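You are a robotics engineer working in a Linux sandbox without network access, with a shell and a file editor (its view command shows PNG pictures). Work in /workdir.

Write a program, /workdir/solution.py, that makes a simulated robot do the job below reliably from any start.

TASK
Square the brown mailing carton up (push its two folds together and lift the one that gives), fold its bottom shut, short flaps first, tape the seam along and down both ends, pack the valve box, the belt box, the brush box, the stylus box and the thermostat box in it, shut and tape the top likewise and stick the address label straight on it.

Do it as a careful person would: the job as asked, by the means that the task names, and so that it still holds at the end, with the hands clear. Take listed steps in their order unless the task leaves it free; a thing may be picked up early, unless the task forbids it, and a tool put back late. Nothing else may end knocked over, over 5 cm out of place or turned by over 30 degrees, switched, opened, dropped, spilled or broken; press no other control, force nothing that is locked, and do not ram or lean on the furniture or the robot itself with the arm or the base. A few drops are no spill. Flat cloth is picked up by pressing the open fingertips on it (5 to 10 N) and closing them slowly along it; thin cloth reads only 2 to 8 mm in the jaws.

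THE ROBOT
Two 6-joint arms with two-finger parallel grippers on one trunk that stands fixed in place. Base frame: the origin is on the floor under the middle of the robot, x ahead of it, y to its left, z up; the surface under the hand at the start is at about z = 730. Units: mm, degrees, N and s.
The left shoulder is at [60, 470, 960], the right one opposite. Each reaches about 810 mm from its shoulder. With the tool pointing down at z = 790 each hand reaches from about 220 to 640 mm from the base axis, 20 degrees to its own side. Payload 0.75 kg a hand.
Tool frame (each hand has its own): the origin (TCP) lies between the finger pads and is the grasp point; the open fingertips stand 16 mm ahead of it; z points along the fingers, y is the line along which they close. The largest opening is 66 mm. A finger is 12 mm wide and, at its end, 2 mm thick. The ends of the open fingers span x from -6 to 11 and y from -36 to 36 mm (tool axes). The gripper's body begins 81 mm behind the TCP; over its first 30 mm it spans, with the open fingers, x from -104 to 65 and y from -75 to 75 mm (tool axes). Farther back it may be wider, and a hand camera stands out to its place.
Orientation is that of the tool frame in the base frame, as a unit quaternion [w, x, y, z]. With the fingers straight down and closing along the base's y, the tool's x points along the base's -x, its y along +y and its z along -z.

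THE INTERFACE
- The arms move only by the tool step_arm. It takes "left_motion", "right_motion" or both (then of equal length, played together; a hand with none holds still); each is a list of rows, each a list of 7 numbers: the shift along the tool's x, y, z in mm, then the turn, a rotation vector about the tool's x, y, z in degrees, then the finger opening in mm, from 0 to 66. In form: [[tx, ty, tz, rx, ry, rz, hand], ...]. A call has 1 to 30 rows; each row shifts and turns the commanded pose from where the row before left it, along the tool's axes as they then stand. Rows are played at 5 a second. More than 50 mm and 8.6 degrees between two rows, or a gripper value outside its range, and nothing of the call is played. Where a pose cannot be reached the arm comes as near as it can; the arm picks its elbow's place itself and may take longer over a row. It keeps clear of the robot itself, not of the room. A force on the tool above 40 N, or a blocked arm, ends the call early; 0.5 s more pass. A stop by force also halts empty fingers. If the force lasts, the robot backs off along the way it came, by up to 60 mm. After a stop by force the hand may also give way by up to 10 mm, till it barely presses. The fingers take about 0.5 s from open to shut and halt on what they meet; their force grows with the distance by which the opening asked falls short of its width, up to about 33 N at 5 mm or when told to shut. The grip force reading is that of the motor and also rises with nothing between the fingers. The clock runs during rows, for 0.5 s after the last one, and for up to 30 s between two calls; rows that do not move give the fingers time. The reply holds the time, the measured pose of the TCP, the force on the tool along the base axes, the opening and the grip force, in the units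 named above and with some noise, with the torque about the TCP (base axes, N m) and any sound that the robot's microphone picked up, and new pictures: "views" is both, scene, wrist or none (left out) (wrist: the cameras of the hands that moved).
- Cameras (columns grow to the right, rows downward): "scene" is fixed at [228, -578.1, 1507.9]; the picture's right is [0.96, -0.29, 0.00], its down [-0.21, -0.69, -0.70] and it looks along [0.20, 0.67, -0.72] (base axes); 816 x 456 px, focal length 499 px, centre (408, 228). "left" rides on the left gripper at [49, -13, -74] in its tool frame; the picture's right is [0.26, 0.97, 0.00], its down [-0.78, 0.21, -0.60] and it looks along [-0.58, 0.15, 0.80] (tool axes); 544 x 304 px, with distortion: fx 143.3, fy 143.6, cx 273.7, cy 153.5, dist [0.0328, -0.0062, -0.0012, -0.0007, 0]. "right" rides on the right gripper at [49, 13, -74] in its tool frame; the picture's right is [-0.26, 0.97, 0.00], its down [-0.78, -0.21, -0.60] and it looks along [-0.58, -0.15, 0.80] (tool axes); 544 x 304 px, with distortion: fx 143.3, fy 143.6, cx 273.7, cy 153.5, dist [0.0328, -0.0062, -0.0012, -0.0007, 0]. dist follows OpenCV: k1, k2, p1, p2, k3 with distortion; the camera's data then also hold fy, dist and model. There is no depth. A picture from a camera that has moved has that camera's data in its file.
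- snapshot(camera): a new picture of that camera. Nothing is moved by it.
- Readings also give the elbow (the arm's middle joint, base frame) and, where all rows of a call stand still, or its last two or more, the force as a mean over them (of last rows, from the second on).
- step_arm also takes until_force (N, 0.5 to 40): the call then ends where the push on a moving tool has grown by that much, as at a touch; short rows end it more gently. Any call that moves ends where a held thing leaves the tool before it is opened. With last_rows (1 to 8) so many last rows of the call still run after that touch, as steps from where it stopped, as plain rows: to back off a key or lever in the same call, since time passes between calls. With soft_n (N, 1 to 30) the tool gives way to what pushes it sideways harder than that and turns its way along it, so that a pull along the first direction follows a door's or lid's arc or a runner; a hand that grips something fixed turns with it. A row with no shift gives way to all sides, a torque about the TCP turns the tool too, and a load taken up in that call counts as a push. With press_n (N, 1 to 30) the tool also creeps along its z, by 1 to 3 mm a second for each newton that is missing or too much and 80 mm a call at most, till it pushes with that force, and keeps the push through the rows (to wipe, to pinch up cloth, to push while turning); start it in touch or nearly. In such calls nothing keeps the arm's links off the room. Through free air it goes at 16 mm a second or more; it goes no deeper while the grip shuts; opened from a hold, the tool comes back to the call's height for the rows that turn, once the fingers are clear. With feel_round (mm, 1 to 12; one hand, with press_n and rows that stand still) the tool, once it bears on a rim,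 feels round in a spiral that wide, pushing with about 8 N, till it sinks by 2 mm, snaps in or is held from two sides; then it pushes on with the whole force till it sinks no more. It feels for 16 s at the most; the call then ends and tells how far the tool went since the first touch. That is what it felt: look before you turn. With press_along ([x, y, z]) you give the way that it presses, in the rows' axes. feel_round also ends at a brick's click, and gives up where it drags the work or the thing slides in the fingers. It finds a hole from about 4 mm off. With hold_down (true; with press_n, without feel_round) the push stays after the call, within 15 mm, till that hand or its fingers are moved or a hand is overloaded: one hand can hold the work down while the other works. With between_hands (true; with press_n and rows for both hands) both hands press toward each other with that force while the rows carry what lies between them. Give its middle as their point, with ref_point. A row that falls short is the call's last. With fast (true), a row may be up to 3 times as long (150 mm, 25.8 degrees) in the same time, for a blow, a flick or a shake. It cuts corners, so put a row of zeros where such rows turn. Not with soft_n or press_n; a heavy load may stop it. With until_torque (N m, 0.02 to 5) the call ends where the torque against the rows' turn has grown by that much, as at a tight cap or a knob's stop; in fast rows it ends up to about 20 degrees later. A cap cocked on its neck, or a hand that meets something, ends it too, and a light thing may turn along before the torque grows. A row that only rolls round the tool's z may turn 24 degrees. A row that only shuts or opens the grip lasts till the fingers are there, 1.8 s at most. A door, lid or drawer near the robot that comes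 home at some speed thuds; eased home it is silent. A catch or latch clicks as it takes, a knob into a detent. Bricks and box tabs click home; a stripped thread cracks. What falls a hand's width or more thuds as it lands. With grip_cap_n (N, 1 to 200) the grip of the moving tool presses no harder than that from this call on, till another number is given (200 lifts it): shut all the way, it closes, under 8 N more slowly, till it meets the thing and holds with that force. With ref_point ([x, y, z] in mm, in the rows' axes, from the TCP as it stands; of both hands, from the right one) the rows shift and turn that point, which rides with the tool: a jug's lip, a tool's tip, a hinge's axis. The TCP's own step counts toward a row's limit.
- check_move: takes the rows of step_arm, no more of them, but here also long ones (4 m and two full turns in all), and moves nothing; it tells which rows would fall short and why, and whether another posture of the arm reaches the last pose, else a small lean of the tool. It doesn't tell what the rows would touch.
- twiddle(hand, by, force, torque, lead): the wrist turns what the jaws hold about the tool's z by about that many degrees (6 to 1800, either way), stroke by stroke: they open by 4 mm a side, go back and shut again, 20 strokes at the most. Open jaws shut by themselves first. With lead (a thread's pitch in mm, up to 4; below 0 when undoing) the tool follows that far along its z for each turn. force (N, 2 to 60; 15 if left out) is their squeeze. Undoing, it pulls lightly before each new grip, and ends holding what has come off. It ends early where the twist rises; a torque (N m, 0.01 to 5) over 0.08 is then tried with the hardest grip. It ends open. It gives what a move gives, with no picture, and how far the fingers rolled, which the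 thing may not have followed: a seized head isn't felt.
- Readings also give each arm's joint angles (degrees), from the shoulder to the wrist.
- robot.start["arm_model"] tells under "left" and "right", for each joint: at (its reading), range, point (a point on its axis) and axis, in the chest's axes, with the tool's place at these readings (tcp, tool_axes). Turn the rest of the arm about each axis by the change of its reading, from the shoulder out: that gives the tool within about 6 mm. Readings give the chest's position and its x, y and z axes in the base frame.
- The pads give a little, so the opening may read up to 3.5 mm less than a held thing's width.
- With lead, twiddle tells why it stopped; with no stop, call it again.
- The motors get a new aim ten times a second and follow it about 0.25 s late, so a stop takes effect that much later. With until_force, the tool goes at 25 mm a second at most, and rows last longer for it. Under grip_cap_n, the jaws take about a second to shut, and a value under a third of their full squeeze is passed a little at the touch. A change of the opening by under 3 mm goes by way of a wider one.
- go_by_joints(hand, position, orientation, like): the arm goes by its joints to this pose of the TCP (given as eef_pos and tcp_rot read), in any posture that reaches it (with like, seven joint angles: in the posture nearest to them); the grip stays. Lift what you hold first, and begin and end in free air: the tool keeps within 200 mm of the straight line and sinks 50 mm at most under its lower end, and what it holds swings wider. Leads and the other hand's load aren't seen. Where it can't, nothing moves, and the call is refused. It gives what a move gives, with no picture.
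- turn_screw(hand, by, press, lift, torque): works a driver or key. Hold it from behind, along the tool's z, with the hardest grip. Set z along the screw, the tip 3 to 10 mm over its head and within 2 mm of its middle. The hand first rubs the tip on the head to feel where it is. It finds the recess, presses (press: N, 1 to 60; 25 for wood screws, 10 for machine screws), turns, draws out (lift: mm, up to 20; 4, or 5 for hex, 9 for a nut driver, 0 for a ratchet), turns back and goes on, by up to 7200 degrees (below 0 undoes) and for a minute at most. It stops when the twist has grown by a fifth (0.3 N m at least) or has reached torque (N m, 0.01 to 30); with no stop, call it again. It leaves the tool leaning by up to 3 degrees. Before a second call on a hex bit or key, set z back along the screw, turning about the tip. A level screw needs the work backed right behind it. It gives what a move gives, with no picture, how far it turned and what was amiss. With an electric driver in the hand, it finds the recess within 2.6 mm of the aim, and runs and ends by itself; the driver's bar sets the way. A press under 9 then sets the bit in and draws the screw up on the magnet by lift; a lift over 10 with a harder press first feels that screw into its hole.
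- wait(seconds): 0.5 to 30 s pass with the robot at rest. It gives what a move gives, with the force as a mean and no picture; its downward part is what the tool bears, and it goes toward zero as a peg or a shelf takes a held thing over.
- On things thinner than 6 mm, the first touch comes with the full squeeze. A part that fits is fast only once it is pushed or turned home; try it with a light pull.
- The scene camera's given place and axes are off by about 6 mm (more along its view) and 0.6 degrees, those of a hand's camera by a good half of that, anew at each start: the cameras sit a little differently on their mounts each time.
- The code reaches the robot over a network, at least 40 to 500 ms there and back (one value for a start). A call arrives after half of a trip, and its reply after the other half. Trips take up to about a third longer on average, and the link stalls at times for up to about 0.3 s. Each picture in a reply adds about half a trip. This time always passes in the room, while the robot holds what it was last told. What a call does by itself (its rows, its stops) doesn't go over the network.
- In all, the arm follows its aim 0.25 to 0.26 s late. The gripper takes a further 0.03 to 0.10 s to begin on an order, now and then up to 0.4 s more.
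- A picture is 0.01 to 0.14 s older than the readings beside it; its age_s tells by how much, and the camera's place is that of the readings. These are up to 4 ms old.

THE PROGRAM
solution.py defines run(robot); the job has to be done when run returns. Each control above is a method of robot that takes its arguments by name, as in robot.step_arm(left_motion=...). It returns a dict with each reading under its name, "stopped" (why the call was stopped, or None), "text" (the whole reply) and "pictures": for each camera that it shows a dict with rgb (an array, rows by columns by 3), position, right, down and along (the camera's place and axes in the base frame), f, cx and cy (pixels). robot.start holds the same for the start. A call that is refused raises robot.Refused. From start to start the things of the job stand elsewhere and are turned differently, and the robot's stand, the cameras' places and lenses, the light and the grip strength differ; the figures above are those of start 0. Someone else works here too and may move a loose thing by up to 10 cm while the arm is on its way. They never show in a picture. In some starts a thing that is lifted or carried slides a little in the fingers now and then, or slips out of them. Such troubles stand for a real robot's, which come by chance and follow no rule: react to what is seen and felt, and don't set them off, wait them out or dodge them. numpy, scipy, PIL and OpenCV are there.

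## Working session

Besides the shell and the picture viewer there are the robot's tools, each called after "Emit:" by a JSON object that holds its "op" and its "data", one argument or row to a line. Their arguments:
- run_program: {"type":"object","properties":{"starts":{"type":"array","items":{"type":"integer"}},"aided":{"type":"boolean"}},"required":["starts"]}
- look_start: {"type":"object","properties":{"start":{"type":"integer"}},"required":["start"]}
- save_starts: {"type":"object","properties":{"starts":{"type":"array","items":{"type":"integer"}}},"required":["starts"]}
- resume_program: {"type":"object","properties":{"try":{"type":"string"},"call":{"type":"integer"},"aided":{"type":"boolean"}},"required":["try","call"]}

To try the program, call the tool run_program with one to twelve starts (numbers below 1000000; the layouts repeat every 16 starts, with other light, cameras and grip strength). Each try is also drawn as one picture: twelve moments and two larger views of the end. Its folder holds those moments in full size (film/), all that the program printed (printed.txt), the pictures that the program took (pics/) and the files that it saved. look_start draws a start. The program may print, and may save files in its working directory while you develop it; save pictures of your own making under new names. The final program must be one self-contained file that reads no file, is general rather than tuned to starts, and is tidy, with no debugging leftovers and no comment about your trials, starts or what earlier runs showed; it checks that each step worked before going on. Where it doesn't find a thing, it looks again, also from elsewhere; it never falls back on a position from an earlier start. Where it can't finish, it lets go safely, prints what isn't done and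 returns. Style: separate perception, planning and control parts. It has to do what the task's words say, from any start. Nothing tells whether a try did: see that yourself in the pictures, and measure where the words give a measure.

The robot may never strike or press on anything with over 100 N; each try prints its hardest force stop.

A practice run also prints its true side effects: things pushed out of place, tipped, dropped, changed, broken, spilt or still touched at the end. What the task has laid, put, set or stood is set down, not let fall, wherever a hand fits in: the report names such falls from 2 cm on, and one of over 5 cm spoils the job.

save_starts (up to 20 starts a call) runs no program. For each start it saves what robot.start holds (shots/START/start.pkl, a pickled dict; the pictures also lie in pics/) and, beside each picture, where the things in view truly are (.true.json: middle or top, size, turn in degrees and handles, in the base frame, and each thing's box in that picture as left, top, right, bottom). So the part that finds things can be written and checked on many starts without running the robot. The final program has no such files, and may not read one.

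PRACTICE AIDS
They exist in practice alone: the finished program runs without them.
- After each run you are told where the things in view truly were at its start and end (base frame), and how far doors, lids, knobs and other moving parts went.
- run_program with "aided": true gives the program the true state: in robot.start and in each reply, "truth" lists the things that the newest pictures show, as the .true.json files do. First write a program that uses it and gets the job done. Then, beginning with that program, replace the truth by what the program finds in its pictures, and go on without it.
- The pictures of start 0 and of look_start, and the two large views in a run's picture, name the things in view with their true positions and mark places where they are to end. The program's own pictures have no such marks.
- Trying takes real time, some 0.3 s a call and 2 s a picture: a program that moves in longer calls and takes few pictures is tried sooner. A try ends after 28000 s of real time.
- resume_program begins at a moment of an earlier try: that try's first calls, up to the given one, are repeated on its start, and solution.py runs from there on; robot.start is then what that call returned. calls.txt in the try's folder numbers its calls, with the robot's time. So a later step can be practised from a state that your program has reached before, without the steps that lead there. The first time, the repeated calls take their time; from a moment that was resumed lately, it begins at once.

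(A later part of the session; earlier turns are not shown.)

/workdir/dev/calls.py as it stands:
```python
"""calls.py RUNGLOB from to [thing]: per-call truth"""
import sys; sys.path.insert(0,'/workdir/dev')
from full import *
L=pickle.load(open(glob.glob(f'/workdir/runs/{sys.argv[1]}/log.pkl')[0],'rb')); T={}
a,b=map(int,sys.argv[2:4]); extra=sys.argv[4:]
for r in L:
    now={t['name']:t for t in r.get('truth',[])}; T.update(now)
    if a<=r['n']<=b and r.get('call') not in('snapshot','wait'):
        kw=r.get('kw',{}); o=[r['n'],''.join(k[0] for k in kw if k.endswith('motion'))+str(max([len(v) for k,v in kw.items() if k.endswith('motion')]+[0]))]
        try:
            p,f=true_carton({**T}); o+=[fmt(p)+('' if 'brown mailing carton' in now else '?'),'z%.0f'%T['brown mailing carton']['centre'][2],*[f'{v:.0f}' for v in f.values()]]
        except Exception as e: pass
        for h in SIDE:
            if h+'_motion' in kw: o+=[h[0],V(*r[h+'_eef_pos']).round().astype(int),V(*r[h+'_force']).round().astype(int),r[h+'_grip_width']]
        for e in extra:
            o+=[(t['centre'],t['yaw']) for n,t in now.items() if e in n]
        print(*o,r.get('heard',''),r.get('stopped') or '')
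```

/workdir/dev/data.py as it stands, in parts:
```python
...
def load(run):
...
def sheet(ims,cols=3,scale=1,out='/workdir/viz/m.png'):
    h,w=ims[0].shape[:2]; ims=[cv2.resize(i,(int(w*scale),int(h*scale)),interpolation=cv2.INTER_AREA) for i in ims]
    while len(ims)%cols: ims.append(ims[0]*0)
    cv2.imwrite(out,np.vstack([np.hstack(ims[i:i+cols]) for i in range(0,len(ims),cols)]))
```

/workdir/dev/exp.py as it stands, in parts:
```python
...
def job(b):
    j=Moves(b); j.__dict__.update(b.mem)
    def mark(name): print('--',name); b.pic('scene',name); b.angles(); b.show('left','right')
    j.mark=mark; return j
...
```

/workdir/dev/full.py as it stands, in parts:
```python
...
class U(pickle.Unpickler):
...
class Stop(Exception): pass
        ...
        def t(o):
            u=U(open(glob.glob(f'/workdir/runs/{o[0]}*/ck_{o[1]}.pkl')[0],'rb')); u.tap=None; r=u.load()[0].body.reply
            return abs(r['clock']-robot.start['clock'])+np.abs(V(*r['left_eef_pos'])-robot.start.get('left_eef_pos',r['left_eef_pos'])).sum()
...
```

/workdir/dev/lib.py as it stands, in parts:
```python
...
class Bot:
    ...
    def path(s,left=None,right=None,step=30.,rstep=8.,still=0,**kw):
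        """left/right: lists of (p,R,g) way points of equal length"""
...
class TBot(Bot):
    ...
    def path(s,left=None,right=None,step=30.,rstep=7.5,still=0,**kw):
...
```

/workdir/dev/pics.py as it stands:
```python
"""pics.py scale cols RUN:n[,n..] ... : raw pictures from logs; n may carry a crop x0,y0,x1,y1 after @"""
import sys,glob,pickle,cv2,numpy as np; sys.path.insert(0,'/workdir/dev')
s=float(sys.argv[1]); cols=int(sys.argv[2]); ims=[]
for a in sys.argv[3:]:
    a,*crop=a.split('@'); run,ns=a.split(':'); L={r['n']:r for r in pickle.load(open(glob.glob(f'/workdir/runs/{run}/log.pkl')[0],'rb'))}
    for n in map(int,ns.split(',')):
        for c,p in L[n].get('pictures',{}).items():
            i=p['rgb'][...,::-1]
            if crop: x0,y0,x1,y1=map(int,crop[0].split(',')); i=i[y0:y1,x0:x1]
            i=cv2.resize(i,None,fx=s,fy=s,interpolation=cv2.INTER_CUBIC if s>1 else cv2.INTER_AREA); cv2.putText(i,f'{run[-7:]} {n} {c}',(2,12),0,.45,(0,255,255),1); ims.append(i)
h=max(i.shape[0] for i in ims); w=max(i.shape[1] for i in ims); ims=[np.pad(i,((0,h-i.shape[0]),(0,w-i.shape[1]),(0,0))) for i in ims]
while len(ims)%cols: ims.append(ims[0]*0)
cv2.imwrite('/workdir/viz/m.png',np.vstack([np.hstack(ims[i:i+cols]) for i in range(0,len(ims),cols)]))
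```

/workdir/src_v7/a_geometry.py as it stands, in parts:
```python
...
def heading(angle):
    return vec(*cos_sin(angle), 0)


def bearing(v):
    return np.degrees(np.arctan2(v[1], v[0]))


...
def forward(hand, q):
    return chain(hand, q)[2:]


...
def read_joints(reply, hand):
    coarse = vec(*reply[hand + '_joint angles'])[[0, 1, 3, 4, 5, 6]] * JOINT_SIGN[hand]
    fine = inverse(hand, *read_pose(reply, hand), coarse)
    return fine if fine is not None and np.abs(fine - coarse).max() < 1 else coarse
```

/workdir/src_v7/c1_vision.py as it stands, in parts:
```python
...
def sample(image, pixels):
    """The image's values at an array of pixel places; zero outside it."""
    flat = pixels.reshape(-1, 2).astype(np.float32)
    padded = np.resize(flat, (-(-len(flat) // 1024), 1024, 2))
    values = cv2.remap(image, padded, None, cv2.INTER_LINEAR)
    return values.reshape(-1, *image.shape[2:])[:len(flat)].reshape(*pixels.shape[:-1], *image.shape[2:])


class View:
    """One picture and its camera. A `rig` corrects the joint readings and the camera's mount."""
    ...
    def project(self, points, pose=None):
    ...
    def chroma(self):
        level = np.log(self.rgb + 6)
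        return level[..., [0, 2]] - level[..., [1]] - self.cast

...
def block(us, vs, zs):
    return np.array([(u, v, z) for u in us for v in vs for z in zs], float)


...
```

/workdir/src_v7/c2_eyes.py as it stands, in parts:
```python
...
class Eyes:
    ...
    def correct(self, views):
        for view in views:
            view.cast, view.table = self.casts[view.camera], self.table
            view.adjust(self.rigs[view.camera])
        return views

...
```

```bash
cd /workdir; cat src/d1_layout.py; cat dev/dry3.py
```

```text
# ======================================================================================
# Planning, part 1: where on the table the carton is worked on
# ======================================================================================

def ring(us, vs, z):
    """Points about 25 mm apart round a level rectangle."""
    along, across = (np.linspace(*ends, 2 + int(ends[1] - ends[0]) // 25) for ends in (us, vs))
    return np.vstack([block(along, vs, [z]), block(us, across, [z])])


class Station:
    """What a part of the job asks of the carton's place, in the carton's frame: the points that carton and hands
    sweep, those that need the table under them, and the places that the wrists must reach."""

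    def __init__(self, x, y, yaw, swept, resting, wrists):
        self.wish, self.swept, self.resting, self.wrists = Place((x, y, TABLE_Z), yaw), np.vstack(swept), resting, wrists


SQUARING = Station(380, -80, -90,
                   [ring((-215, 190), (-131, 131), 0), ring((-302, -190), (-31, 31), 18), ring((-345, -190), (-75, 75), 55),
                    ring((190, 225), (-31, 31), 5), ring((190, 309), (-50, 50), 58), ring((190, 327), (-75, 75), 90)],
                   block((-190, 190), (-85, 85), [0]), [('right', (-30, 0, 310))])
PACKING = Station(360, 55, -76,
                  [ring((-150, 140), (-90, 90), 0), ring((-200, 113), (-90, 90), 30), ring((113, 285), (-109, -43), 40),
                   ring((113, 333), (-112, 57), 65), ring((-293, 250), (-50, 50), 72), ring((-113, 113), (-152, 152), 95)],
                  block((-60, 60), (-70, 70), [0]), [('right', (99, -58, 440)), ('left', (6, 0, 400)), ('left', (-149, 175, 400))])
TAPING = Station(385, -30, -57,
                 [ring((-125, 125), (-90, 90), 0), ring((-165, 165), (-35, 35), 55), ring((165, 260), (-35, 35), 92),
                  ring((-281, -165), (-25, 25), 70), ring((-240, 230), (-50, 50), 92)],
                 np.vstack([block((-113, 113), [0], [0]), block((-60, 60), (-80, 80), [0])]),
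                 [('right', (-257, -193, 280)), ('left', (-125, 191, 380)), ('right', (262, 0, 320))])


def distance(points, place, low, high):
    """How far points lie outside a block; negative inside it."""
    beyond = np.maximum(low - place.local(points), place.local(points) - high)
    return np.linalg.norm(np.maximum(beyond, 0), axis=-1) + np.minimum(beyond.max(-1), 0)


GRIPPER = np.vstack([block((-6, 11), (-35, 0, 35), [16]), block((-15, 15), (-75, 0, 75), (-111, -81)),
                     block((-104, -60), (-21, 21), (-128, -92)), block([65], (-25, 25), (-111, -66)),
                     block((-28, 28), (-28, 28), (-140, -190, -235))])


class Room:
    """The table and what stands on it: `things` maps shapes to places, `carton` is the block that the carton fills."""

    def __init__(self, things):
        self.things, self.carton = things, None
        self.carried = {hand: np.zeros((0, 3)) for hand in SIDE}

    def blocks(self):
        things = self.things
        return [(Place(TABLE_Z * Z, 0), (-400, -700, -100), (175, 700, 103)),       # the robot's stand
                (things[TABLE], (415, -820, -50), (700, -200, 60)),                 # the cluttered back of the table
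                (things[TABLE], (490, -820, -50), (700, -390, 290)),
                (things[TABLE], (208, 3, -50), (700, 110, 900)),                    # the partition at its left end
                (things[LABEL], (-36, -60, -120), (86, 60, 3)), (things[LABEL], (-57, -38, -20), (0, 38, 3)),
                (things[GUN], (-14, -62, -50), (153, 63, 56)), (things[GUN], (-157, -29, -50), (0, -6, 44)),
                (things[BOARD], (-100, -150, -50), (100, 150, 9)),
                *((things[shape], vec(*BOXES[name]) * (-0.5, -0.5, -1), vec(*BOXES[name]) * (0.5, 0.5, 1))
                  for name, shape in BOX_SHAPES.items() if shape in things)]

    def strain(self, station, origins, yaw):
        """For an array of origins: by how much the station lacks room, table and reach there."""
        def spread(points):
            return origins[:, None] + np.asarray(points, float) @ rz(yaw).T

        swept = spread(station.swept)
        lacks = [20 - distance(swept, *solid).min(1) for solid in self.blocks()]
        lacks.append(-self.things[TABLE].local(spread(station.resting))[..., 0].min(1))
        lacks += [0.6 * (np.linalg.norm(spread([wrist])[:, 0] - shoulder(hand), axis=1) - 545) for hand, wrist in station.wrists]
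        return np.linalg.norm(np.maximum(lacks, 0), axis=0)

    def choose(self, station):
        """The place near the wished one that suits the station best."""
        wish = best = station.wish
        for step in (24, 8, 3):
            span = np.arange(-3, 4) * step
            origins, options = best.origin + block(span, span, [0]), []
            for turned in best.yaw + span / 6:
                cost = (self.strain(station, origins, turned) ** 2 + (np.linalg.norm(origins - wish.origin, axis=1) / 10) ** 2
                        + ((turned - wish.yaw) / 1.5) ** 2)
                options.append((cost.min(), Place(origins[cost.argmin()], turned)))
            best = min(options, key=lambda option: option[0])[1]
        return best

    def shortfall(self, station, place, best):
        """By how much the place is worse than the best one."""
        here, there = (self.strain(station, p.origin[None], p.yaw)[0] for p in (place, best))
        return here - there

    def detour(self, flat, goal):
        """The place by way of which the flat carton slides to the goal with the least rubbing on other things."""
        def cost(via):
            path = [a.toward(b, share) for a, b in ((flat, via), (via, goal)) for share in np.linspace(0.1, 1, 8)]
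            points = np.array([place.origin + ring((-190, 190), (-131, 131), 4) @ place.R.T for place in path])
            rubbing = sum((np.maximum(10 - distance(points, *solid).min(1), 0) ** 2).sum() for solid in self.blocks())
            return rubbing + flat.gap(via) + via.gap(goal)

        middle = flat.toward(goal, 0.5)
        return min((Place(middle.origin + shift, flat.toward(goal, share).yaw)
                    for shift in block((0, -25, -50, 20), (0, 25, 50, 80, -25), [0]) for share in (0.5, 0.1, 1)), key=cost)

    def gap(self, points):
        return min(points[:, 2].min() - TABLE_Z, *(distance(points, *solid).min() for solid in self.blocks() + [self.carton] if solid))

    def leeway(self, moving, **joints):
        """How near the moving arms come to anything, the other arm included, in this posture."""
        clouds = {}
        for hand, q in joints.items():
            points, _, tcp, R = chain(hand, q)
            forearm = np.linspace(points[2], points[3], 5) - 30 * Z
            clouds[hand] = np.vstack([tcp + np.vstack([GRIPPER, self.carried[hand]]) @ R.T, forearm])
        return min(self.gap(np.vstack([clouds[hand] for hand in moving])),
                   np.linalg.norm(clouds['left'][:, None] - clouds['right'], axis=2).min() - 15)

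    def route(self, starts, goals):
        """The legs of a swing that keeps clear: straight if that will do, else with the arms raised on the way."""
        def posture(a, b, share):
            return {**starts, **{hand: between(a[hand], b[hand], share) for hand in goals}}

        def raised(joints, by):
            return {hand: np.maximum(joints[hand] - vec(0, by, 0, 0, 0, 0), JOINT_LOW + 20 * vec(0, 1, 0, 0, 0, 0)) for hand in goals}

        def spare(joints):
            """The leeway beyond what is asked, which grows with the distance from the swing's ends."""
            asked = (leeway + 0.25 * min(np.linalg.norm(forward(hand, joints[hand])[0] - forward(hand, end[hand])[0]) for hand in goals)
                     for end, leeway in ends)
            return self.leeway(goals, **joints) - min(42, *asked)

        ends, options = [(end, self.leeway(goals, **end)) for end in (starts, {**starts, **goals})], []
        for first, last in (0, 0), (12, 0), (0, 12), (15, 15), (30, 10), (10, 30), (30, 30), (45, 45):
            legs = [raised(starts, first)] * (first > 0) + [raised(goals, last)] * (last > 0) + [goals]
            options.append((min(spare(posture(a, b, share)) for a, b in zip([starts] + legs, legs)
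                                for share in np.linspace(0, 1, 3 + int(max(np.abs(b[h] - a[h]).max() for h in goals) / 8))), legs))
            if options[-1][0] >= -5:
                break
        return max(options, key=lambda option: option[0])[1]
from dry2 import *
import exp
RNG=np.random.default_rng(int(os.environ.get('SEED',0))); NOISE=float(os.environ.get('NOISE',0))
exp.print=print0=lambda *a,**k:None
class FakeEyes:
    def shoot(s,*c): return []
    last=None
    def carton(s,v,form,guess,*a):
        k=tuple(v for n,v in form.items() if n!='skew'); big=k!=s.last and form.get('near',0) not in(0,90); s.last=k
        d=RNG.uniform(-1,1,3)*NOISE*((10,10,12) if big else (4,4,3)); return guess.shifted(d[0],d[1],0,turn=d[2]),form,1
    likeliest=Eyes.likeliest
    def find(s,v,shape,guess,*a): return guess
    def shows(s,*a): return True
    def confirm(s,v,shape,place): return place
    def __getattr__(s,k): return lambda *a,**kw: True
class Rec3(Rec):
    carton=property(lambda s:s.job.room.carton and (s.job.room.carton[0],s.job.room.carton[1:]))
    reply=property(lambda s:{'heard':'rip' if RNG.random()<.6 and s.arms['right'].aim.push[:2].any() else None,'right_gripper_force':0},lambda s,v:None)
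    def twist(s,h): return 2 if s.arms[h].aim.push[:2].any() else 0
    def width(s,h): return 22 if h=='right' else BOXES[s.tag.split()[2]][1]-2 if s.tag.startswith('pack') else 0
def dry(s,upto=99):
    W=world(s); j=Job.__new__(Job); b=Rec3(); b.job=j
    j.body,j.eyes,j.room=b,FakeEyes(),Room(dict(W)); j.moves=Moves(b,j.room,lambda *a:V(2,0,-4)); j.carton=W[FLAT]; j.form={}; j.doubts=[]; j.packed=set(); j.failures=0; j.see_carton()
    for name,step in j.steps()[1:upto]:
        b.tag=name
        try: step()
        except Trouble as e: print(s,name,'TROUBLE',e,[f'{f.name}:{f.lineno}' for f in traceback.extract_tb(e.__traceback__)[1:-1]])
    return b,W
def report(b,W,margin=12):
    out={}; things=dict(W)
    for tag,where,swing,rec,carton in b.log:
        if tag.startswith('pack'): things.pop(BOX_SHAPES[tag.split()[2]],None)
        B=Room(things).blocks(); names=['slab','back','leaflet','wall','feeder','label','gun','handle','board']+['box']*5; w={}
        for h,(P,Q,moving) in rec.items():
            if not moving: continue
            P=P.reshape(-1,3)
            for n,(p,lo,hi) in list(zip(names,B))+([('carton',(carton[0],*carton[1]))] if swing and carton else []):
                if (n in('gun','handle') and (where.startswith(('take_gun','put_gun')))) or (n in ('label','feeder') and where.startswith('take_label')) or (n=='board' and where.startswith('pick')): continue
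                d=distance(P,p,lo,hi).min()
                if d<margin+6*swing: w[h[0]+':'+n]=d
            if Q[:,2].min()<38: w[h[0]+':q3']=Q[:,2].min()
            if np.abs(Q[:,4]).min()<8 and not swing: w[h[0]+':q5']=np.abs(Q[:,4]).min()
            if np.abs(Q[:,[3,5]]).max()>174: w[h[0]+':lim']=180-np.abs(Q[:,[3,5]]).max()
            if np.abs(np.diff(Q,axis=0)).max()>18: w[h[0]+':step']=-np.abs(np.diff(Q,axis=0)).max()
        gap=min(np.linalg.norm(l[:,None]-r[None],axis=2).min() for l,r in zip(rec['left'][0],rec['right'][0]))
        if gap<20+10*swing: w['hands']=gap
        for k,d in w.items(): key=(tag.replace(' the','').replace(' ','_')[:14],where.split(':')[0]+'~'*swing,k); out[key]=min(out.get(key,999),d)
    return out
if __name__=='__main__':
    allw={}
    for s in map(int,sys.argv[1:]) if sys.argv[1:] else range(16):
        b,W=dry(s)
        for k,d in report(b,W).items(): allw.setdefault(k,[]).append(f'{s}={d:.0f}')
    print('time',b.t)
    for k,v in allw.items(): print(*k,*v)
```

```bash
cd /workdir/dev; python3 pics.py 1 2 076_start63:214,226 076_start60:169,196; grep -h "gun in hand" ../runs/07[56]*/dev.txt | awk '{print $6,$7,$8,$9}' | tr '\n' ';'; echo; grep -n -B6 "it has been moved" ../runs/064_start12/dev.txt | cut -c1-150 | head -20; ls -d ../runs/*start18; python3 - <<'EOF'
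import sys; sys.path.insert(0,'/workdir/dev')
from full import *
for d in sorted(glob.glob('/workdir/runs/0[6-7]*')):
    try: L=pickle.load(open(d+'/log.pkl','rb'))
    except Exception: continue
    for r in L:
        s=(r.get('stopped') or '')+' '+(r.get('heard') or '')
        if 'thud' in s or 'left' in (r.get('stopped') or '') and 'limit' not in s or 'slip' in s or 'held' in s:
            print(d[-11:],r['n'],s[:110],[(t['name'][:12],t['centre'],t['yaw']) for t in r.get('truth',[]) if 'gun' in t['name']],r.get('right_eef_pos'),r.get('right_grip_width'))
EOF
```

```text
[ 1. 0. -5.];[ 22. 0. -15.];[ 1. 0. -2.];[ 25. 0. -15.];[ 2. 0. -7.];[ 23. 0. -17.];[ 3. 0. -4.];[18. 0. -8.] [-51.9;[ 2. 0. -3.];[16. 0. -8.] [-50.8;[3. 0. 1.] [-42.;[13. 0. -1.] [-53.;[ 2. 0. -1.];[13. 0. 0.] [-53.1;[ 3. 0. -4.];[21. 0. -8.] [-53.6;[ 1. 0. -3.];[ 15. 0. -10.];[ 1. 0. -2.];[ 21. 0. -11.];[ 1. 0. -2.];[24. 0. -9.] [-54.1;[ 2. 0. -5.];[18. 0. -8.] [-51.6;[ 2. 0. -2.];[ 19. 0. -10.];[2. 0. 3.] [-42.;[6. 0. 5.] [-48.9;[ 4. 0. -5.];[ 18. 0. -10.];[ 0. 0. -5.];[ 22. 0. -12.];[ 1. 0. -6.];[14. 0. -9.] [-49.2;[ 7. 0. -5.];[ 21. 0. -12.];[4. 0. 1.] [-42.;[14. 0. 7.] [-50.3;[ 2. 0. -26.];[ 2. 0. -26.];[ 0. 0. -3.];[21. 0. -8.] [-53.2;[ 2. 0. -1.];[20. 0. -6.] [-55.5;[ 5. 0. -3.];None [-55.8 -17.5 20.;[-1. 0. -5.] [-42.;[ 14. 0. -10.];[-8. 0. -2.] [-42.;[ 1. 0. -9.];[ 2. 0. -2.];None [-51.5 -17.5 20.;[ 1. 0. -2.];[15. 0. -8.] [-47.7;[ 1. 0. -2.];[13. 0. -9.] [-46.6;[-2. 0. -7.] [-42.;[ 16. 0. -11.];[-2. 0. -5.] [-42.;[ 14. 0. -10.];[ 5. 0. -5.];None [-55.1 -17.5 20.;[ 2. 0. -7.];[20. 0. -5.] [-51.6;[ 3. 0. -6.];[21. 0. -9.] [-50.9;None [-63. -17.5 20.;[-7. 0. -1.] [-42.;[ 11. 0. -11.];[-5. 0. -5.] [-42.;[ 13. 0. -13.];[-1. 0. -2.] [-42.;[15. 0. -6.] [-48.4;[-5. 0. -3.] [-42.;[11. 0. -9.] [-45.;None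 [-42. -17.5 20.;None [-42. -17.5 20.;[-7. 0. 1.] [-42.;
61-  274 carton (390,-33,-79.0) 2 47 88 0.88 192 guess (385,-37,-53.9) true (393,-32,-79.0) 2 95 94 47 20
62-  287 carton (386,-38,-54.6) 2 17 21 0.81 245 guess (383,-36,-55.8) true (390,-36,-54.0) 2 95 93 47 20
63-  290 -- held bB=20 fB=53 lB=95 rB=92 fT=0 lT=0 bW=92 lW=88 l dp [-4.  3. -3.] F [-1.  1. 14.] 66.1 r dp [-1. -1. -0.] F [4. 2. 3.] 0.0
64-  293 carton (421,-9,-62.9) 2 56 90 0.81 97 guess (386,-38,-54.6) true (423,-9,-63.0) 2 95 92 53 20
65-  296 see GUN (370,-448,-4.5) 0.52 56 guess (347,-447,-5.1) true (359,-447,-5.0)
66-  301 see GUN (349,-446,-5.3) 0.84 68 guess (370,-448,-4.5) true (359,-447,-5.0)
67:Trouble with "tape the bottom": it has been moved
../runs/065_start18
../runs/067_start18
../runs/069_start18
../runs/070_start18
../runs/071_start18
../runs/072_start18
071_start18 300 stopped in row 7 (right hand): the held thing left the tool; the commanded pose is now the measured one thud [] [545.7, -291.8, 1190.0] 0.2
076_start60 261  thud [('red tape gun', [387.0, -252.0, 803.0], 125.0)] [274.4, -238.7, 1212.6] 59.9
076_start63 267  thud [] [454.2, -160.7, 1088.0] 59.6
```

View /workdir/viz/m.png

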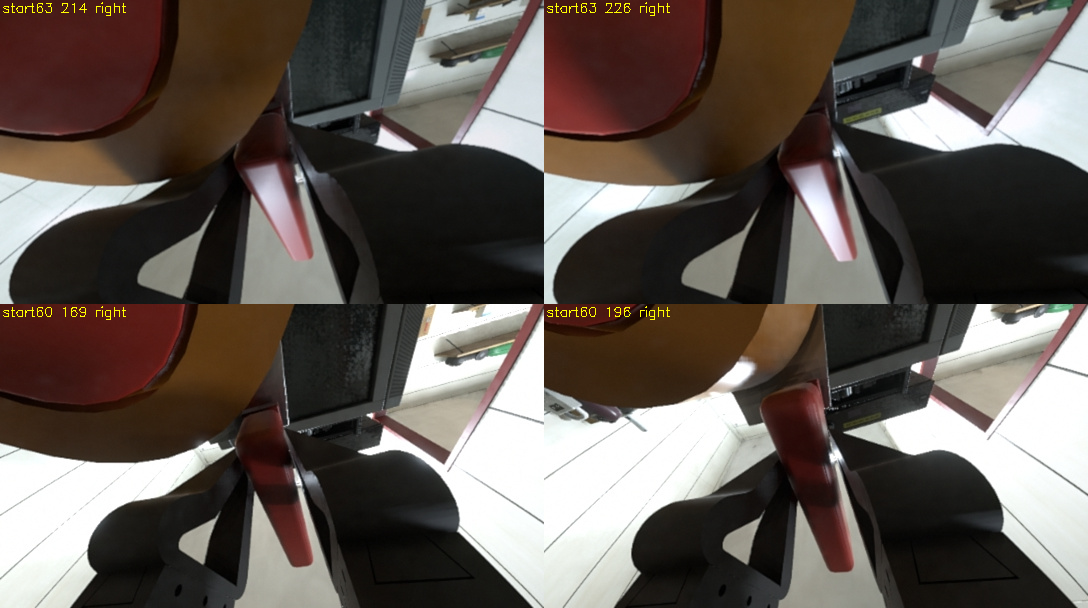

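```bash
cd /workdir/dev; sed -n 1,125p ../src/c1_vision.py; cat hchk.py | head -40
```

```text
# ======================================================================================
# Perception, part 1: solid models of the things are fitted to their outlines in the pictures
# ======================================================================================

TABLE_Z = 730.0
TABLE_CHROMA = vec(-0.275, -0.09)
# Colours in the plane of (log red / green, log blue / green): hue, its leeway, least and greatest saturation.
PAINTS = {'table': (-162, 32, 0.13, 0.45), 'card': (-62, 30, 0.14, 0.52), 'red': (-5, 24, 0.4, 9), 'blue': (135, 30, 0.3, 9),
          'green': (-150, 28, 0.4, 9), 'yellow': (-85, 11, 0.4, 9), 'orange': (-58, 15, 0.55, 9)}
FINGER = np.array([(x, y, z) for z, xs, ys in ((17, (-6, 11), (0, 3)), (-30, (-12, 18), (0, 18)), (-45, (-12, 26), (0, 25)),
                                               (-78, (-20, 26), (0, 22))) for x in xs for y in ys], float)
RIG_SPREAD = {'left': [4] * 6 + [0.35] * 3 + [3] * 3, 'right': [4] * 6 + [0.35] * 3 + [3] * 3, 'scene': [0.6] * 3 + [7] * 3}


def sample(image, pixels):
    """The image's values at an array of pixel places; zero outside it."""
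    flat = pixels.reshape(-1, 2).astype(np.float32)
    padded = np.resize(flat, (-(-len(flat) // 1024), 1024, 2))
    values = cv2.remap(image, padded, None, cv2.INTER_LINEAR)
    return values.reshape(-1, *image.shape[2:])[:len(flat)].reshape(*pixels.shape[:-1], *image.shape[2:])


class View:
    """One picture and its camera. A `rig` corrects the joint readings and the camera's mount."""

    def __init__(self, camera, picture, reply):
        self.camera, self.cast, self.table = camera, np.zeros(2), None
        self.rgb = cv2.GaussianBlur(picture['rgb'].astype(np.float32), (0, 0), 0.7)
        self.focal, self.centre = vec(picture['f'], picture.get('fy', picture['f'])), vec(picture['cx'], picture['cy'])
        self.lens = picture.get('dist', np.zeros(5))
        self.mount = vec(*picture['position']), np.array([picture['right'], picture['down'], picture['along']]).T
        if camera in SIDE:
            self.q, self.opening = read_joints(reply, camera), reply[camera + '_grip_width']
            tcp, R = forward(camera, self.q)
            self.mount = (self.mount[0] - tcp) @ R, R.T @ self.mount[1]
        self.adjust(np.zeros(12))

    def adjust(self, rig):
        """Sets the camera's pose, and masks the hand's own fingers."""
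        self.pose, self.maps, self.clear = self.pose_with(rig), {}, np.ones(self.rgb.shape[:2], np.float32)
        if self.camera in SIDE:
            tcp, tool = forward(self.camera, self.q + rig[:6])
            for side in (1, -1):
                finger = tcp + ((FINGER + self.opening / 2 * Y) * (1, side, 1)) @ tool.T
                cv2.fillConvexPoly(self.clear, cv2.convexHull(self.project(finger).astype(np.int32)), 0)
            self.clear = cv2.erode(self.clear, np.ones((9, 9), np.uint8))

    def pose_with(self, rig):
        p, R = self.mount[0] + rig[-3:], rot(rig[-6:-3]) @ self.mount[1]
        if self.camera in SIDE:
            tcp, tool = forward(self.camera, self.q + rig[:6])
            return tcp + tool @ p, tool @ R
        return p, R

    def project(self, points, pose=None):
        p, R = pose or self.pose
        local = (points - p) @ R
        flat = local[..., :2] / np.maximum(local[..., 2:], 1e-3)
        x, y = np.moveaxis(np.clip(flat, -3, 3), -1, 0)
        k1, k2, p1, p2 = self.lens[:4]
        r2 = np.minimum(x * x + y * y, 6)
        scale = 1 + k1 * r2 + k2 * r2 * r2 + 2 * p1 * y + 2 * p2 * x
        return np.stack([x * scale + p2 * r2, y * scale + p1 * r2], -1) * self.focal + self.centre

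    def over_table(self, points):
        """Whether the green table lies behind these points; the wooden floor has the carton's own colour."""
        if self.table is None:
            return np.ones(len(points), bool)
        eye = self.pose[0]
        u, v, _ = self.table.local(eye + (points - eye) * (eye[2] - TABLE_Z) / np.maximum(eye[2] - points[:, 2:], 1)).T
        return (u > 8) & (u < 440) & (v < -8) & (v > -1160)

    def rays(self, pixels):
        """The directions in which these pixels look."""
        flat = bent = (pixels - self.centre) / self.focal
        for _ in range(4):
            r2 = np.minimum((flat ** 2).sum(-1, keepdims=True), 6)
            flat = bent / (1 + self.lens[0] * r2 + self.lens[1] * r2 * r2)
        return np.insert(flat, 2, 1, axis=-1) @ self.pose[1].T

    def chroma(self):
        level = np.log(self.rgb + 6)
        return level[..., [0, 2]] - level[..., [1]] - self.cast

    def paint(self, names):
        """A map that is 1 where the picture has one of these colours, -1 where it has another and 0 where it can't tell."""
        if names not in self.maps:
            a, b = np.moveaxis(self.chroma(), 2, 0)
            depth, margins = np.hypot(a, b), []
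            for name in names.split():
                if name == 'white':
                    margins.append(np.minimum(0.14 - depth, (self.rgb[..., 1] - 95) / 400))
                else:
                    hue, leeway, least, most = PAINTS[name]
                    aside = depth * np.radians(leeway - np.abs(wrap(bearing((a, b)) - hue)))
                    margins.append(np.minimum.reduce([depth - least, most - depth, aside]))
            self.maps[names] = (np.clip(np.max(margins, 0) / 0.05, -1, 1) * self.clear).astype(np.float32)
        return self.maps[names]


def colour_cast(views):
    """By how much one camera's pictures show the green table off its own colour."""
    chroma, centre = np.concatenate([view.chroma()[::3, ::3].reshape(-1, 2) for view in views]), TABLE_CHROMA
    for radius in (0.15, 0.1, 0.07, 0.07):
        centre = np.median(chroma[np.linalg.norm(chroma - centre, axis=1) < radius], axis=0)
    return centre - TABLE_CHROMA


def block(us, vs, zs):
    return np.array([(u, v, z) for u in us for v in vs for z in zs], float)


def wedge(vs, *ends):
    """A plate whose height changes along u; each end is (u, lower z, upper z)."""
    return np.vstack([block([u], vs, zs) for u, *zs in ends])


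def drum(u, v, radius, zs):
    return np.array([vec(u, v, z) + radius * heading(angle) for angle in range(0, 360, 15) for z in zs])


class Shape:
    """A thing as convex solids of one colour."""

    def __init__(self, paint, solids, step=8.0):
from dry3 import *
W=world(0); j=Job.__new__(Job); b=Rec3(); b.job=j; b.tag='tape'
j.body,j.eyes,j.room=b,FakeEyes(),Room(dict(W)); j.moves=m=Moves(b,j.room)
c=j.room.choose(TAPING); j.expect(c,dict(rim=103,skew=0,left=90,right=90,near=90,far=90)); m.hold_shut(j.rim); m.take_gun(W[GUN],lambda:W[GUN]); b.log=[]; m.tape(j.rim)
for tag,where,swing,rec,carton in b.log:
    D=np.array([np.linalg.norm(l[:,None]-r[None],axis=2) for l,r in zip(rec['left'][0],rec['right'][0])]); k=np.unravel_index(D.argmin(),D.shape)
    print(where,'%.0f'%D.min(),k[0],len(D),'l',k[1],j.rim.local(rec['left'][0][k[0],k[1]]).round(),'r',k[2],j.rim.local(rec['right'][0][k[0],k[2]]).round())
print(len(HAND))
```

```bash
cd /workdir/dev; cat > hg.py <<'EOF'
"""held-gun detector on all recorded looks"""
import sys; sys.path.insert(0,'/workdir/dev')
from full import *
import re
out=[]
for d in sorted(glob.glob('/workdir/runs/07[5-9]*')):
    try: L=pickle.load(open(d+'/log.pkl','rb')); u=U(open(d+'/ck_1.pkl','rb')); u.tap=None; job=u.load()[0]
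    except Exception as e: print(d,e); continue
    ns={int(m[1]):m[2] for m in re.finditer(r'(\d+) -- gun in hand (None|\[.*?\])',open(d+'/dev.txt').read())}
    last=None
    for r in L:
        if 'left_eef_pos' in r: last=r
        if r['n'] in ns:
            v=View('right',r['pictures']['right'],last); job.eyes.correct([v]); v.raw=r['pictures']['right']['rgb']
            tcp,R=forward('right',read_joints(last,'right')+job.body.arms['right'].offset)
            out.append((d[-11:],r['n'],ns[r['n']],v,tcp,R))
pickle.dump(out,open('hg.pkl','wb')); print(len(out))
EOF
python3 hg.py; cat > hg2.py <<'EOF'
import sys; sys.path.insert(0,'/workdir/dev')
from full import *
D=pickle.load(open('hg.pkl','rb')); ims=[]
for d,n,old,view,tcp,R in D:
    axes=R@GUN_TO_TOOL.T; shifts=block(range(-15,45),[0],range(-26,20)); parts=[]
    for radius,paint,sign in (32.5,'red',1),(36.5,'orange',1),(50,'orange',1),(54,'orange',-1):
        arc=np.array([vec(38,11,54)+radius*heading(a) for a in range(90,271,5)])-GUN_GRIP
        parts.append(sign*sample(view.paint(paint),view.project(tcp+(arc+shifts[:,None])@axes.T)).sum(1))
    s=sum(parts); k=s.argmax()
    if s.max()<40:
        print(d,n,old,shifts[k],'%.0f'%s.max(),[round(p[k]) for p in parts])
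        m=np.dstack([view.paint('red'),view.paint('orange'),0*view.clear])*127+127; ims+=[view.raw[...,::-1],m.astype(np.uint8)[...,::-1]]
    else: print('%.0f'%s.max(),end=' ')
sheet(ims[:24],6,0.45)
EOF
python3 hg2.py
```

```text
78
86 57 62 41 93 53 84 60 85 66 50 075_start38 200 [13.  0. -1.] [13.  0. -1.] 34 [2, 7, 14, 11]
58 075_start38 438 [13.  0.  0.] [13.  0.  0.] 33 [-2, 7, 14, 14]
82 44 89 72 79 48 76 075_start39 445 [24.  0. -9.] [24.  0. -9.] 38 [0, 8, 15, 15]
93 59 74 52 51 51 67 45 72 075_start43 456 [ 22.   0. -12.] [ 22.   0. -12.] 32 [0, 7, 11, 14]
85 61 65 075_start48 449 [ 21.   0. -12.] [ 21.   0. -12.] 36 [7, 11, 6, 12]
63 075_start48 525 [14.  0.  7.] [14.  0.  7.] 33 [4, 8, 12, 9]
60 66 73 075_start49 249 [21.  0. -8.] [21.  0. -8.] 32 [0, 6, 15, 11]
69 075_start49 504 [20.  0. -6.] [20.  0. -6.] 32 [0, 6, 12, 13]
66 075_start49 587 None [24.  0. -1.] 22 [0, 0, 10, 12]
76 59 61 87 54 076_start51 270 None [22.  0. -7.] 21 [0, 0, 10, 11]
52 076_start51 525 [15.  0. -8.] [15.  0. -8.] 40 [3, 8, 15, 14]
49 47 88 55 85 66 49 076_start57 198 None [24.  0. -9.] 25 [0, 4, 9, 12]
49 076_start57 466 [20.  0. -5.] [20.  0. -6.] 35 [0, 8, 14, 13]
43 43 076_start60 218 None [ 25.   0. -24.] 18 [0, 11, -7, 15]
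51 83 54 76 77 60 71 75 076_start63 176 None [ 17.   0. -25.] 14 [-2, 12, 1, 4]
076_start63 214 None [-3.  0. -7.] 25 [18, 1, 5, 2]
076_start63 226 [-7.  0.  1.] [-7.  0.  1.] 28 [17, 1, -1, 11]
```

View /workdir/viz/m.png

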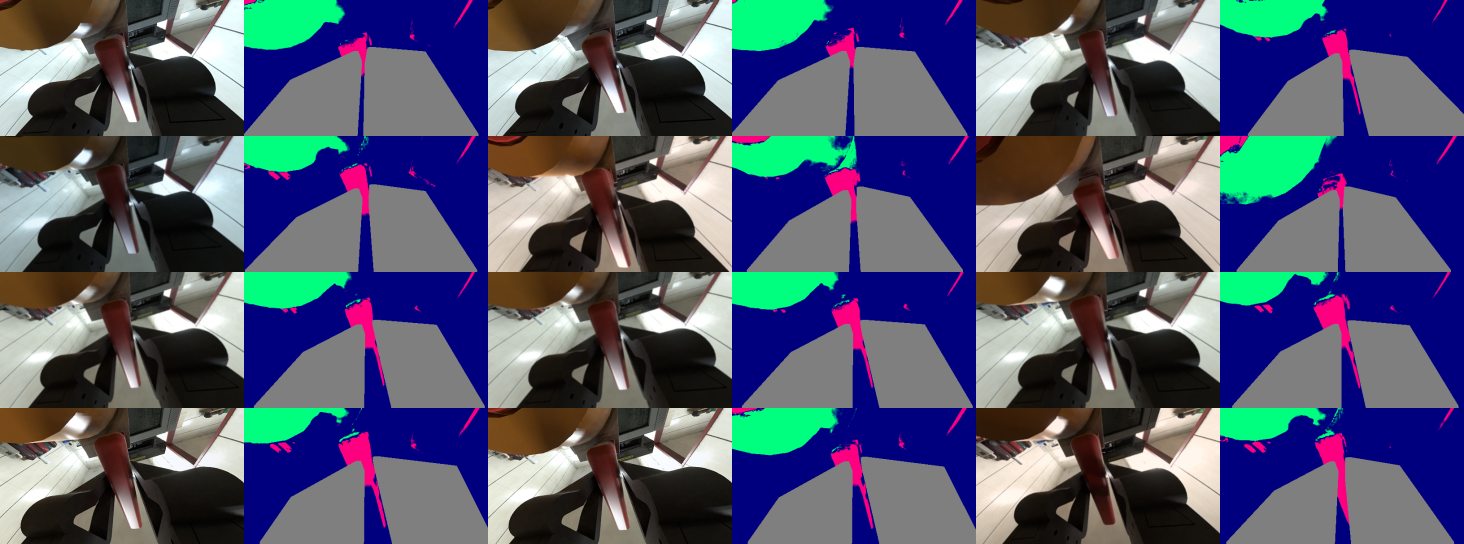

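```bash
cd /workdir/dev; cat > hg3.py <<'EOF'
import sys; sys.path.insert(0,'/workdir/dev')
from full import *
D=pickle.load(open('hg.pkl','rb')); ims=[]
for d,n,old,view,tcp,R in D:
    if d.endswith('63') or (d.endswith('60') and n==218):
        m=np.dstack([view.paint('red'),view.paint('orange'),0*view.clear])*127+127; ims+=[view.raw[...,::-1],m.astype(np.uint8)[...,::-1]]
        c=view.chroma()
        print(d,n,view.cast.round(2),[(view.raw[y,x].tolist(),round(bearing(c[y,x])),round(float(np.hypot(*c[y,x])),2)) for x,y in((230,60),(200,130),(100,160),(30,160),(80,60))])
sheet(ims,4,0.6)
EOF
python3 hg3.py
```

```text
076_start60 218 [0. 0.] [([55, 16, 9], -21, 1.08), ([193, 199, 189], -118, 0.07), ([244, 246, 245], -127, 0.02), ([173, 177, 176], -139, 0.03), ([29, 40, 34], -153, 0.29)]
076_start63 176 [-0.1  0. ] [([47, 28, 11], -57, 0.88), ([160, 168, 155], -86, 0.11), ([169, 183, 183], -128, 0.05), ([140, 150, 151], -123, 0.04), ([174, 152, 128], -51, 0.27)]
076_start63 214 [-0.1  0. ] [([59, 37, 14], -60, 0.92), ([64, 40, 16], -59, 0.89), ([130, 95, 65], -50, 0.53), ([143, 107, 71], -53, 0.53), ([71, 27, 24], -10, 0.91)]
076_start63 226 [-0.1  0. ] [([78, 52, 19], -64, 0.97), ([63, 39, 15], -59, 0.93), ([120, 91, 61], -53, 0.51), ([134, 101, 68], -53, 0.53), ([60, 22, 19], -9, 0.91)]
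```

View /workdir/viz/m.png

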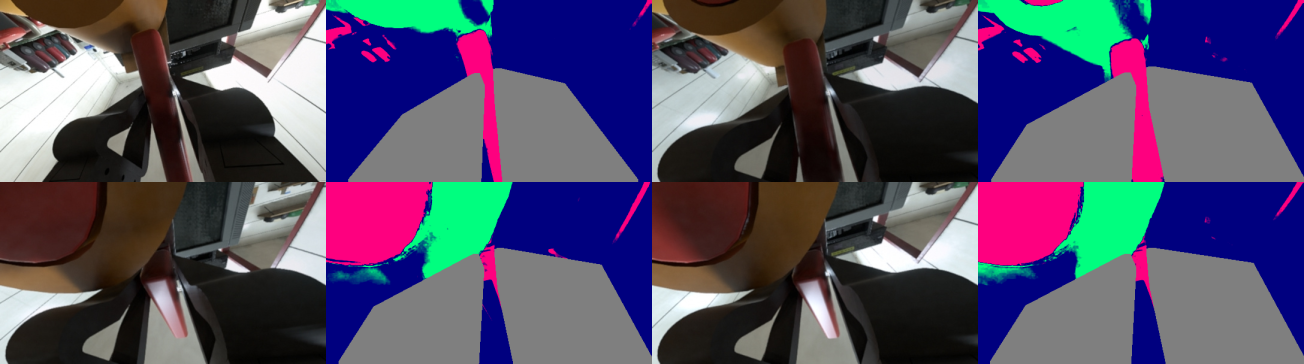

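```bash
cd /workdir/dev; cat > hg4.py <<'EOF'
import sys; sys.path.insert(0,'/workdir/dev')
from full import *
D=pickle.load(open('hg.pkl','rb')); PAINTS['tape']=(-58,20,0.27,9); o=[]
for d,n,old,view,tcp,R in D:
    axes=R@GUN_TO_TOOL.T; shifts=block(range(-15,45),[0],range(-26,20)); res=[]
    for P_ in 'orange','tape':
        s=0
        for radius,paint,sign in (32.5,'red',1),(36.5,P_,1),(50,P_,1),(54,P_,-1):
            arc=np.array([vec(38,11,54)+radius*heading(a) for a in range(90,271,5)])-GUN_GRIP
            s=s+sign*sample(view.paint(paint),view.project(tcp+(arc+shifts[:,None])@axes.T)).sum(1)
        res.append((shifts[s.argmax()],s.max()))
    if np.abs(res[0][0]-res[1][0]).max()>1 or res[1][1]<33: print(d,n,*[f'{a} {b:.0f}' for a,b in res])
EOF
python3 hg4.py; python3 calls.py 071_start18 290 330 gun | cut -c1-200 | head -30; grep -n -A3 "Trouble" ../runs/0{65,71}_start18/dev.txt | cut -c1-170 | head -50
```

```text
075_start36 244 [ 1.  0. -5.] 62 [ 1.  0. -2.] 88
075_start36 272 [ 25.   0. -15.] 41 [ 24.   0. -13.] 41
075_start36 521 [ 23.   0. -17.] 53 [ 22.   0. -14.] 50
075_start38 200 [13.  0. -1.] 34 [13.  0. -1.] 32
075_start38 438 [13.  0.  0.] 33 [13.  0.  2.] 31
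075_start39 361 [ 21.   0. -11.] 48 [21.  0. -8.] 45
075_start39 445 [24.  0. -9.] 38 [23.  0. -7.] 37
075_start43 197 [ 18.   0. -11.] 45 [18.  0. -8.] 43
075_start43 456 [ 22.   0. -12.] 32 [ 22.   0. -11.] 33
075_start48 449 [ 21.   0. -12.] 36 [ 20.   0. -10.] 38
075_start48 525 [14.  0.  7.] 33 [12.  0. 11.] 34
075_start49 249 [21.  0. -8.] 32 [20.  0. -6.] 32
075_start49 504 [20.  0. -6.] 32 [20.  0. -5.] 32
075_start49 587 [24.  0. -1.] 22 [24.  0. -1.] 22
076_start51 270 [22.  0. -7.] 21 [21.  0. -6.] 21
076_start57 198 [24.  0. -9.] 25 [24.  0. -7.] 27
076_start57 440 [ 2.  0. -7.] 49 [ 2.  0. -3.] 72
076_start60 169 [ 3.  0. -5.] 43 [ 3.  0. -1.] 67
076_start60 218 [ 25.   0. -24.] 18 [ 25.   0. -24.] 15
076_start63 176 [ 17.   0. -25.] 14 [ 18.   0. -26.] 13
076_start63 214 [-3.  0. -7.] 25 [-7.  0.  0.] 55
290 r3 (400,-38,-53.0) z861 2 96 93 90 90 r [ 346 -443  812] [ 1 -1  2] 44.7 ([401.0, -425.0, 759.0], -2.0)  
292 r7 (400,-38,-53.0) z861 2 96 93 90 90 r [ 353 -436  752] [-2  0  3] 44.7 ([401.0, -425.0, 759.0], -2.0)  
293 r3 (400,-38,-53.0) z861 2 96 93 90 90 r [ 354 -435  752] [-2  0  4] 21.9 ([402.0, -423.0, 759.0], -2.0)  
294 r18 (400,-38,-53.0) z861 2 96 93 90 90 r [ 453 -449  913] [ 2 -1  1] 21.7 ([497.0, -482.0, 892.0], -28.0)  
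295 r9 (400,-38,-53.0) z861 2 96 93 90 90 r [ 411 -427 1024] [ 6 -2 -7] 21.7 ([460.0, -462.0, 1016.0], -28.0)  
296 r6 (400,-38,-53.0) z861 2 96 93 90 90 r [ 460 -467 1232] [ 1  0 -7] 21.7 ([493.0, -513.0, 1253.0], -46.0)  
297 r12 (400,-38,-53.0) z861 2 96 93 90 90 r [ 530 -526 1245] [ 2 -1 -5] 21.7 ([520.0, -578.0, 1253.0], -106.0)  
298 r15 (400,-38,-53.0) z861 2 96 93 90 90 r [ 533 -452 1267] [ 5  0 -2] 21.7 ([546.0, -489.0, 1211.0], 0.0)  
300 r7 (400,-38,-53.0) z861 2 96 93 90 90 r [ 546 -292 1190] [ 4  0 -1] 0.2 thud stopped in row 7 (right hand): the held thing left the tool; the commanded pose is now the measured one
302 l2 (400,-38,-53.0)? z861 2 96 93 90 90 l [365  14 976] [ 1 -2 -3] 66.1  
303 l3 (400,-38,-53.0)? z861 2 96 93 90 90 l [ 364   15 1032] [ 0  1 -4] 66.1  
304 l3 (400,-38,-53.0)? z861 2 96 93 90 90 l [ 362   16 1080] [ 0  0 -5] 66.1  
305 0 (400,-38,-53.0)? z861 2 96 93 90 90  
306 r1 (400,-38,-53.0)? z861 2 96 93 90 90 r [ 528 -297 1223] [6 3 0] 0.2  
307 r3 (400,-38,-53.0)? z861 2 96 93 90 90 r [ 525 -300 1271] [ 2  0 -4] 0.2  
308 0 (400,-38,-53.0)? z861 2 96 93 90 90  
309 lr16 (400,-38,-53.0)? z861 2 96 93 90 90 l [ 264  156 1142] [ 5 -5  4] 0.4 r [ 312 -210 1141] [ 0  0 -4] 0.2  
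313 l6 (400,-38,-53.0) z861 2 96 93 90 90 l [ 363    7 1030] [-6  7 -3] 65.7  
314 l1 (400,-38,-53.0) z861 2 96 93 90 90 l [ 366   10 1029] [ 2 -4  0] 65.7  
315 l13 (401,-39,-53.0) z861 2 96 93 90 90 l [366  14 935] [-1  1 16] 65.6  
316 r1 (401,-39,-53.0) z861 2 96 93 90 90 r [ 314 -208 1143] [-4 -4 -5] 0.2  
319 r9 (401,-39,-53.0) z861 2 96 93 90 90 r [ 218 -456 1003] [1 2 3] 0.2  
322 r4 (401,-39,-53.0) z861 2 96 93 90 90 r [ 294 -483  986] [-3  3 -3] 0.2  
325 r17 (401,-39,-53.0) z861 2 96 93 90 90 r [ 157 -383 1010] [2 3 2] 0.2  
329 l2 (400,-37,-53.0) z861 2 96 93 90 90 l [364  21 949] [ 1 -2 -2] 65.7  
330 l3 (400,-37,-53.0) z861 2 96 93 90 90 l [ 366   20 1002] [-1  0 -5] 65.7  
../runs/065_start18/dev.txt:33:Trouble with "tape the bottom": stopped in row 1 (right hand): the held thing left the tool; the commanded pose is now the measured one
../runs/065_start18/dev.txt-34-   at ['tape:188', 'take_gun:421', 'play:177'] call 151
../runs/065_start18/dev.txt-35-   bB=87 fB=88 lB=95 rB=94 lT=0 bW=92 lW=88
../runs/065_start18/dev.txt-36-STEP 6 tape the bottom call 163 t=336
--
../runs/065_start18/dev.txt:42:Trouble with "tape the bottom": it has been moved
../runs/065_start18/dev.txt-43-   at ['tape:188', 'take_gun:410', '<lambda>:188', 'last_look:100'] call 182
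../runs/065_start18/dev.txt-44-   bB=90 fB=90 lB=95 rB=94 lT=0 bW=92 lW=88
../runs/065_start18/dev.txt-45-STEP 6 tape the bottom call 194 t=379
--
../runs/065_start18/dev.txt:51:Trouble with "tape the bottom": it has been moved
../runs/065_start18/dev.txt-52-   at ['tape:188', 'take_gun:410', '<lambda>:188', 'last_look:100'] call 214
../runs/065_start18/dev.txt-53-   bB=90 fB=90 lB=95 rB=94 lT=0 bW=92 lW=88
../runs/065_start18/dev.txt-54-STEP 6 tape the bottom call 226 t=425
--
../runs/065_start18/dev.txt:62:Trouble with "tape the bottom": it has been moved
../runs/065_start18/dev.txt-63-   at ['tape:188', 'take_gun:410', '<lambda>:188', 'last_look:100'] call 251
../runs/065_start18/dev.txt-64-   bB=90 fB=90 lB=95 rB=94 lT=0 bW=92 lW=88
../runs/065_start18/dev.txt-65-STOPPED 252
--
../runs/071_start18/dev.txt:53:Trouble with "tape the bottom": the tape does not cover the seam and its ends
../runs/071_start18/dev.txt-54-   at ['tape:195'] call 197
../runs/071_start18/dev.txt-55-   bB=90 fB=90 lB=96 rB=93 bW=92 lW=88 rW=88
../runs/071_start18/dev.txt-56-STEP 6 tape the bottom call 204 t=434
--
../runs/071_start18/dev.txt:81:Trouble with "tape the bottom": the tape does not cover the seam and its ends
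../runs/071_start18/dev.txt-82-   at ['tape:195'] call 271
../runs/071_start18/dev.txt-83-   bB=90 fB=90 lB=96 rB=93 bW=92 lW=88 rW=88
../runs/071_start18/dev.txt-84-STEP 6 tape the bottom call 278 t=571
--
../runs/071_start18/dev.txt:89:Trouble with "tape the bottom": stopped in row 7 (right hand): the held thing left the tool; the commanded pose is now the measured one
../runs/071_start18/dev.txt-90-   at ['tape:189', 'tape:491', 'swing:219', 'play:182'] call 300
../runs/071_start18/dev.txt-91-   bB=90 fB=90 lB=96 bT=2 lT=0 bW=92 lW=88
../runs/071_start18/dev.txt-92-STEP 6 tape the bottom call 308 t=625
--
../runs/071_start18/dev.txt:99:Trouble with "tape the bottom": it is not to be seen
../runs/071_start18/dev.txt-100-   at ['tape:187', 'see:94'] call 327
../runs/071_start18/dev.txt-101-   bB=90 fB=90 lB=96 rB=93 lT=0 bW=92 lW=88 rW=88
../runs/071_start18/dev.txt-102-END 335 662.9
```

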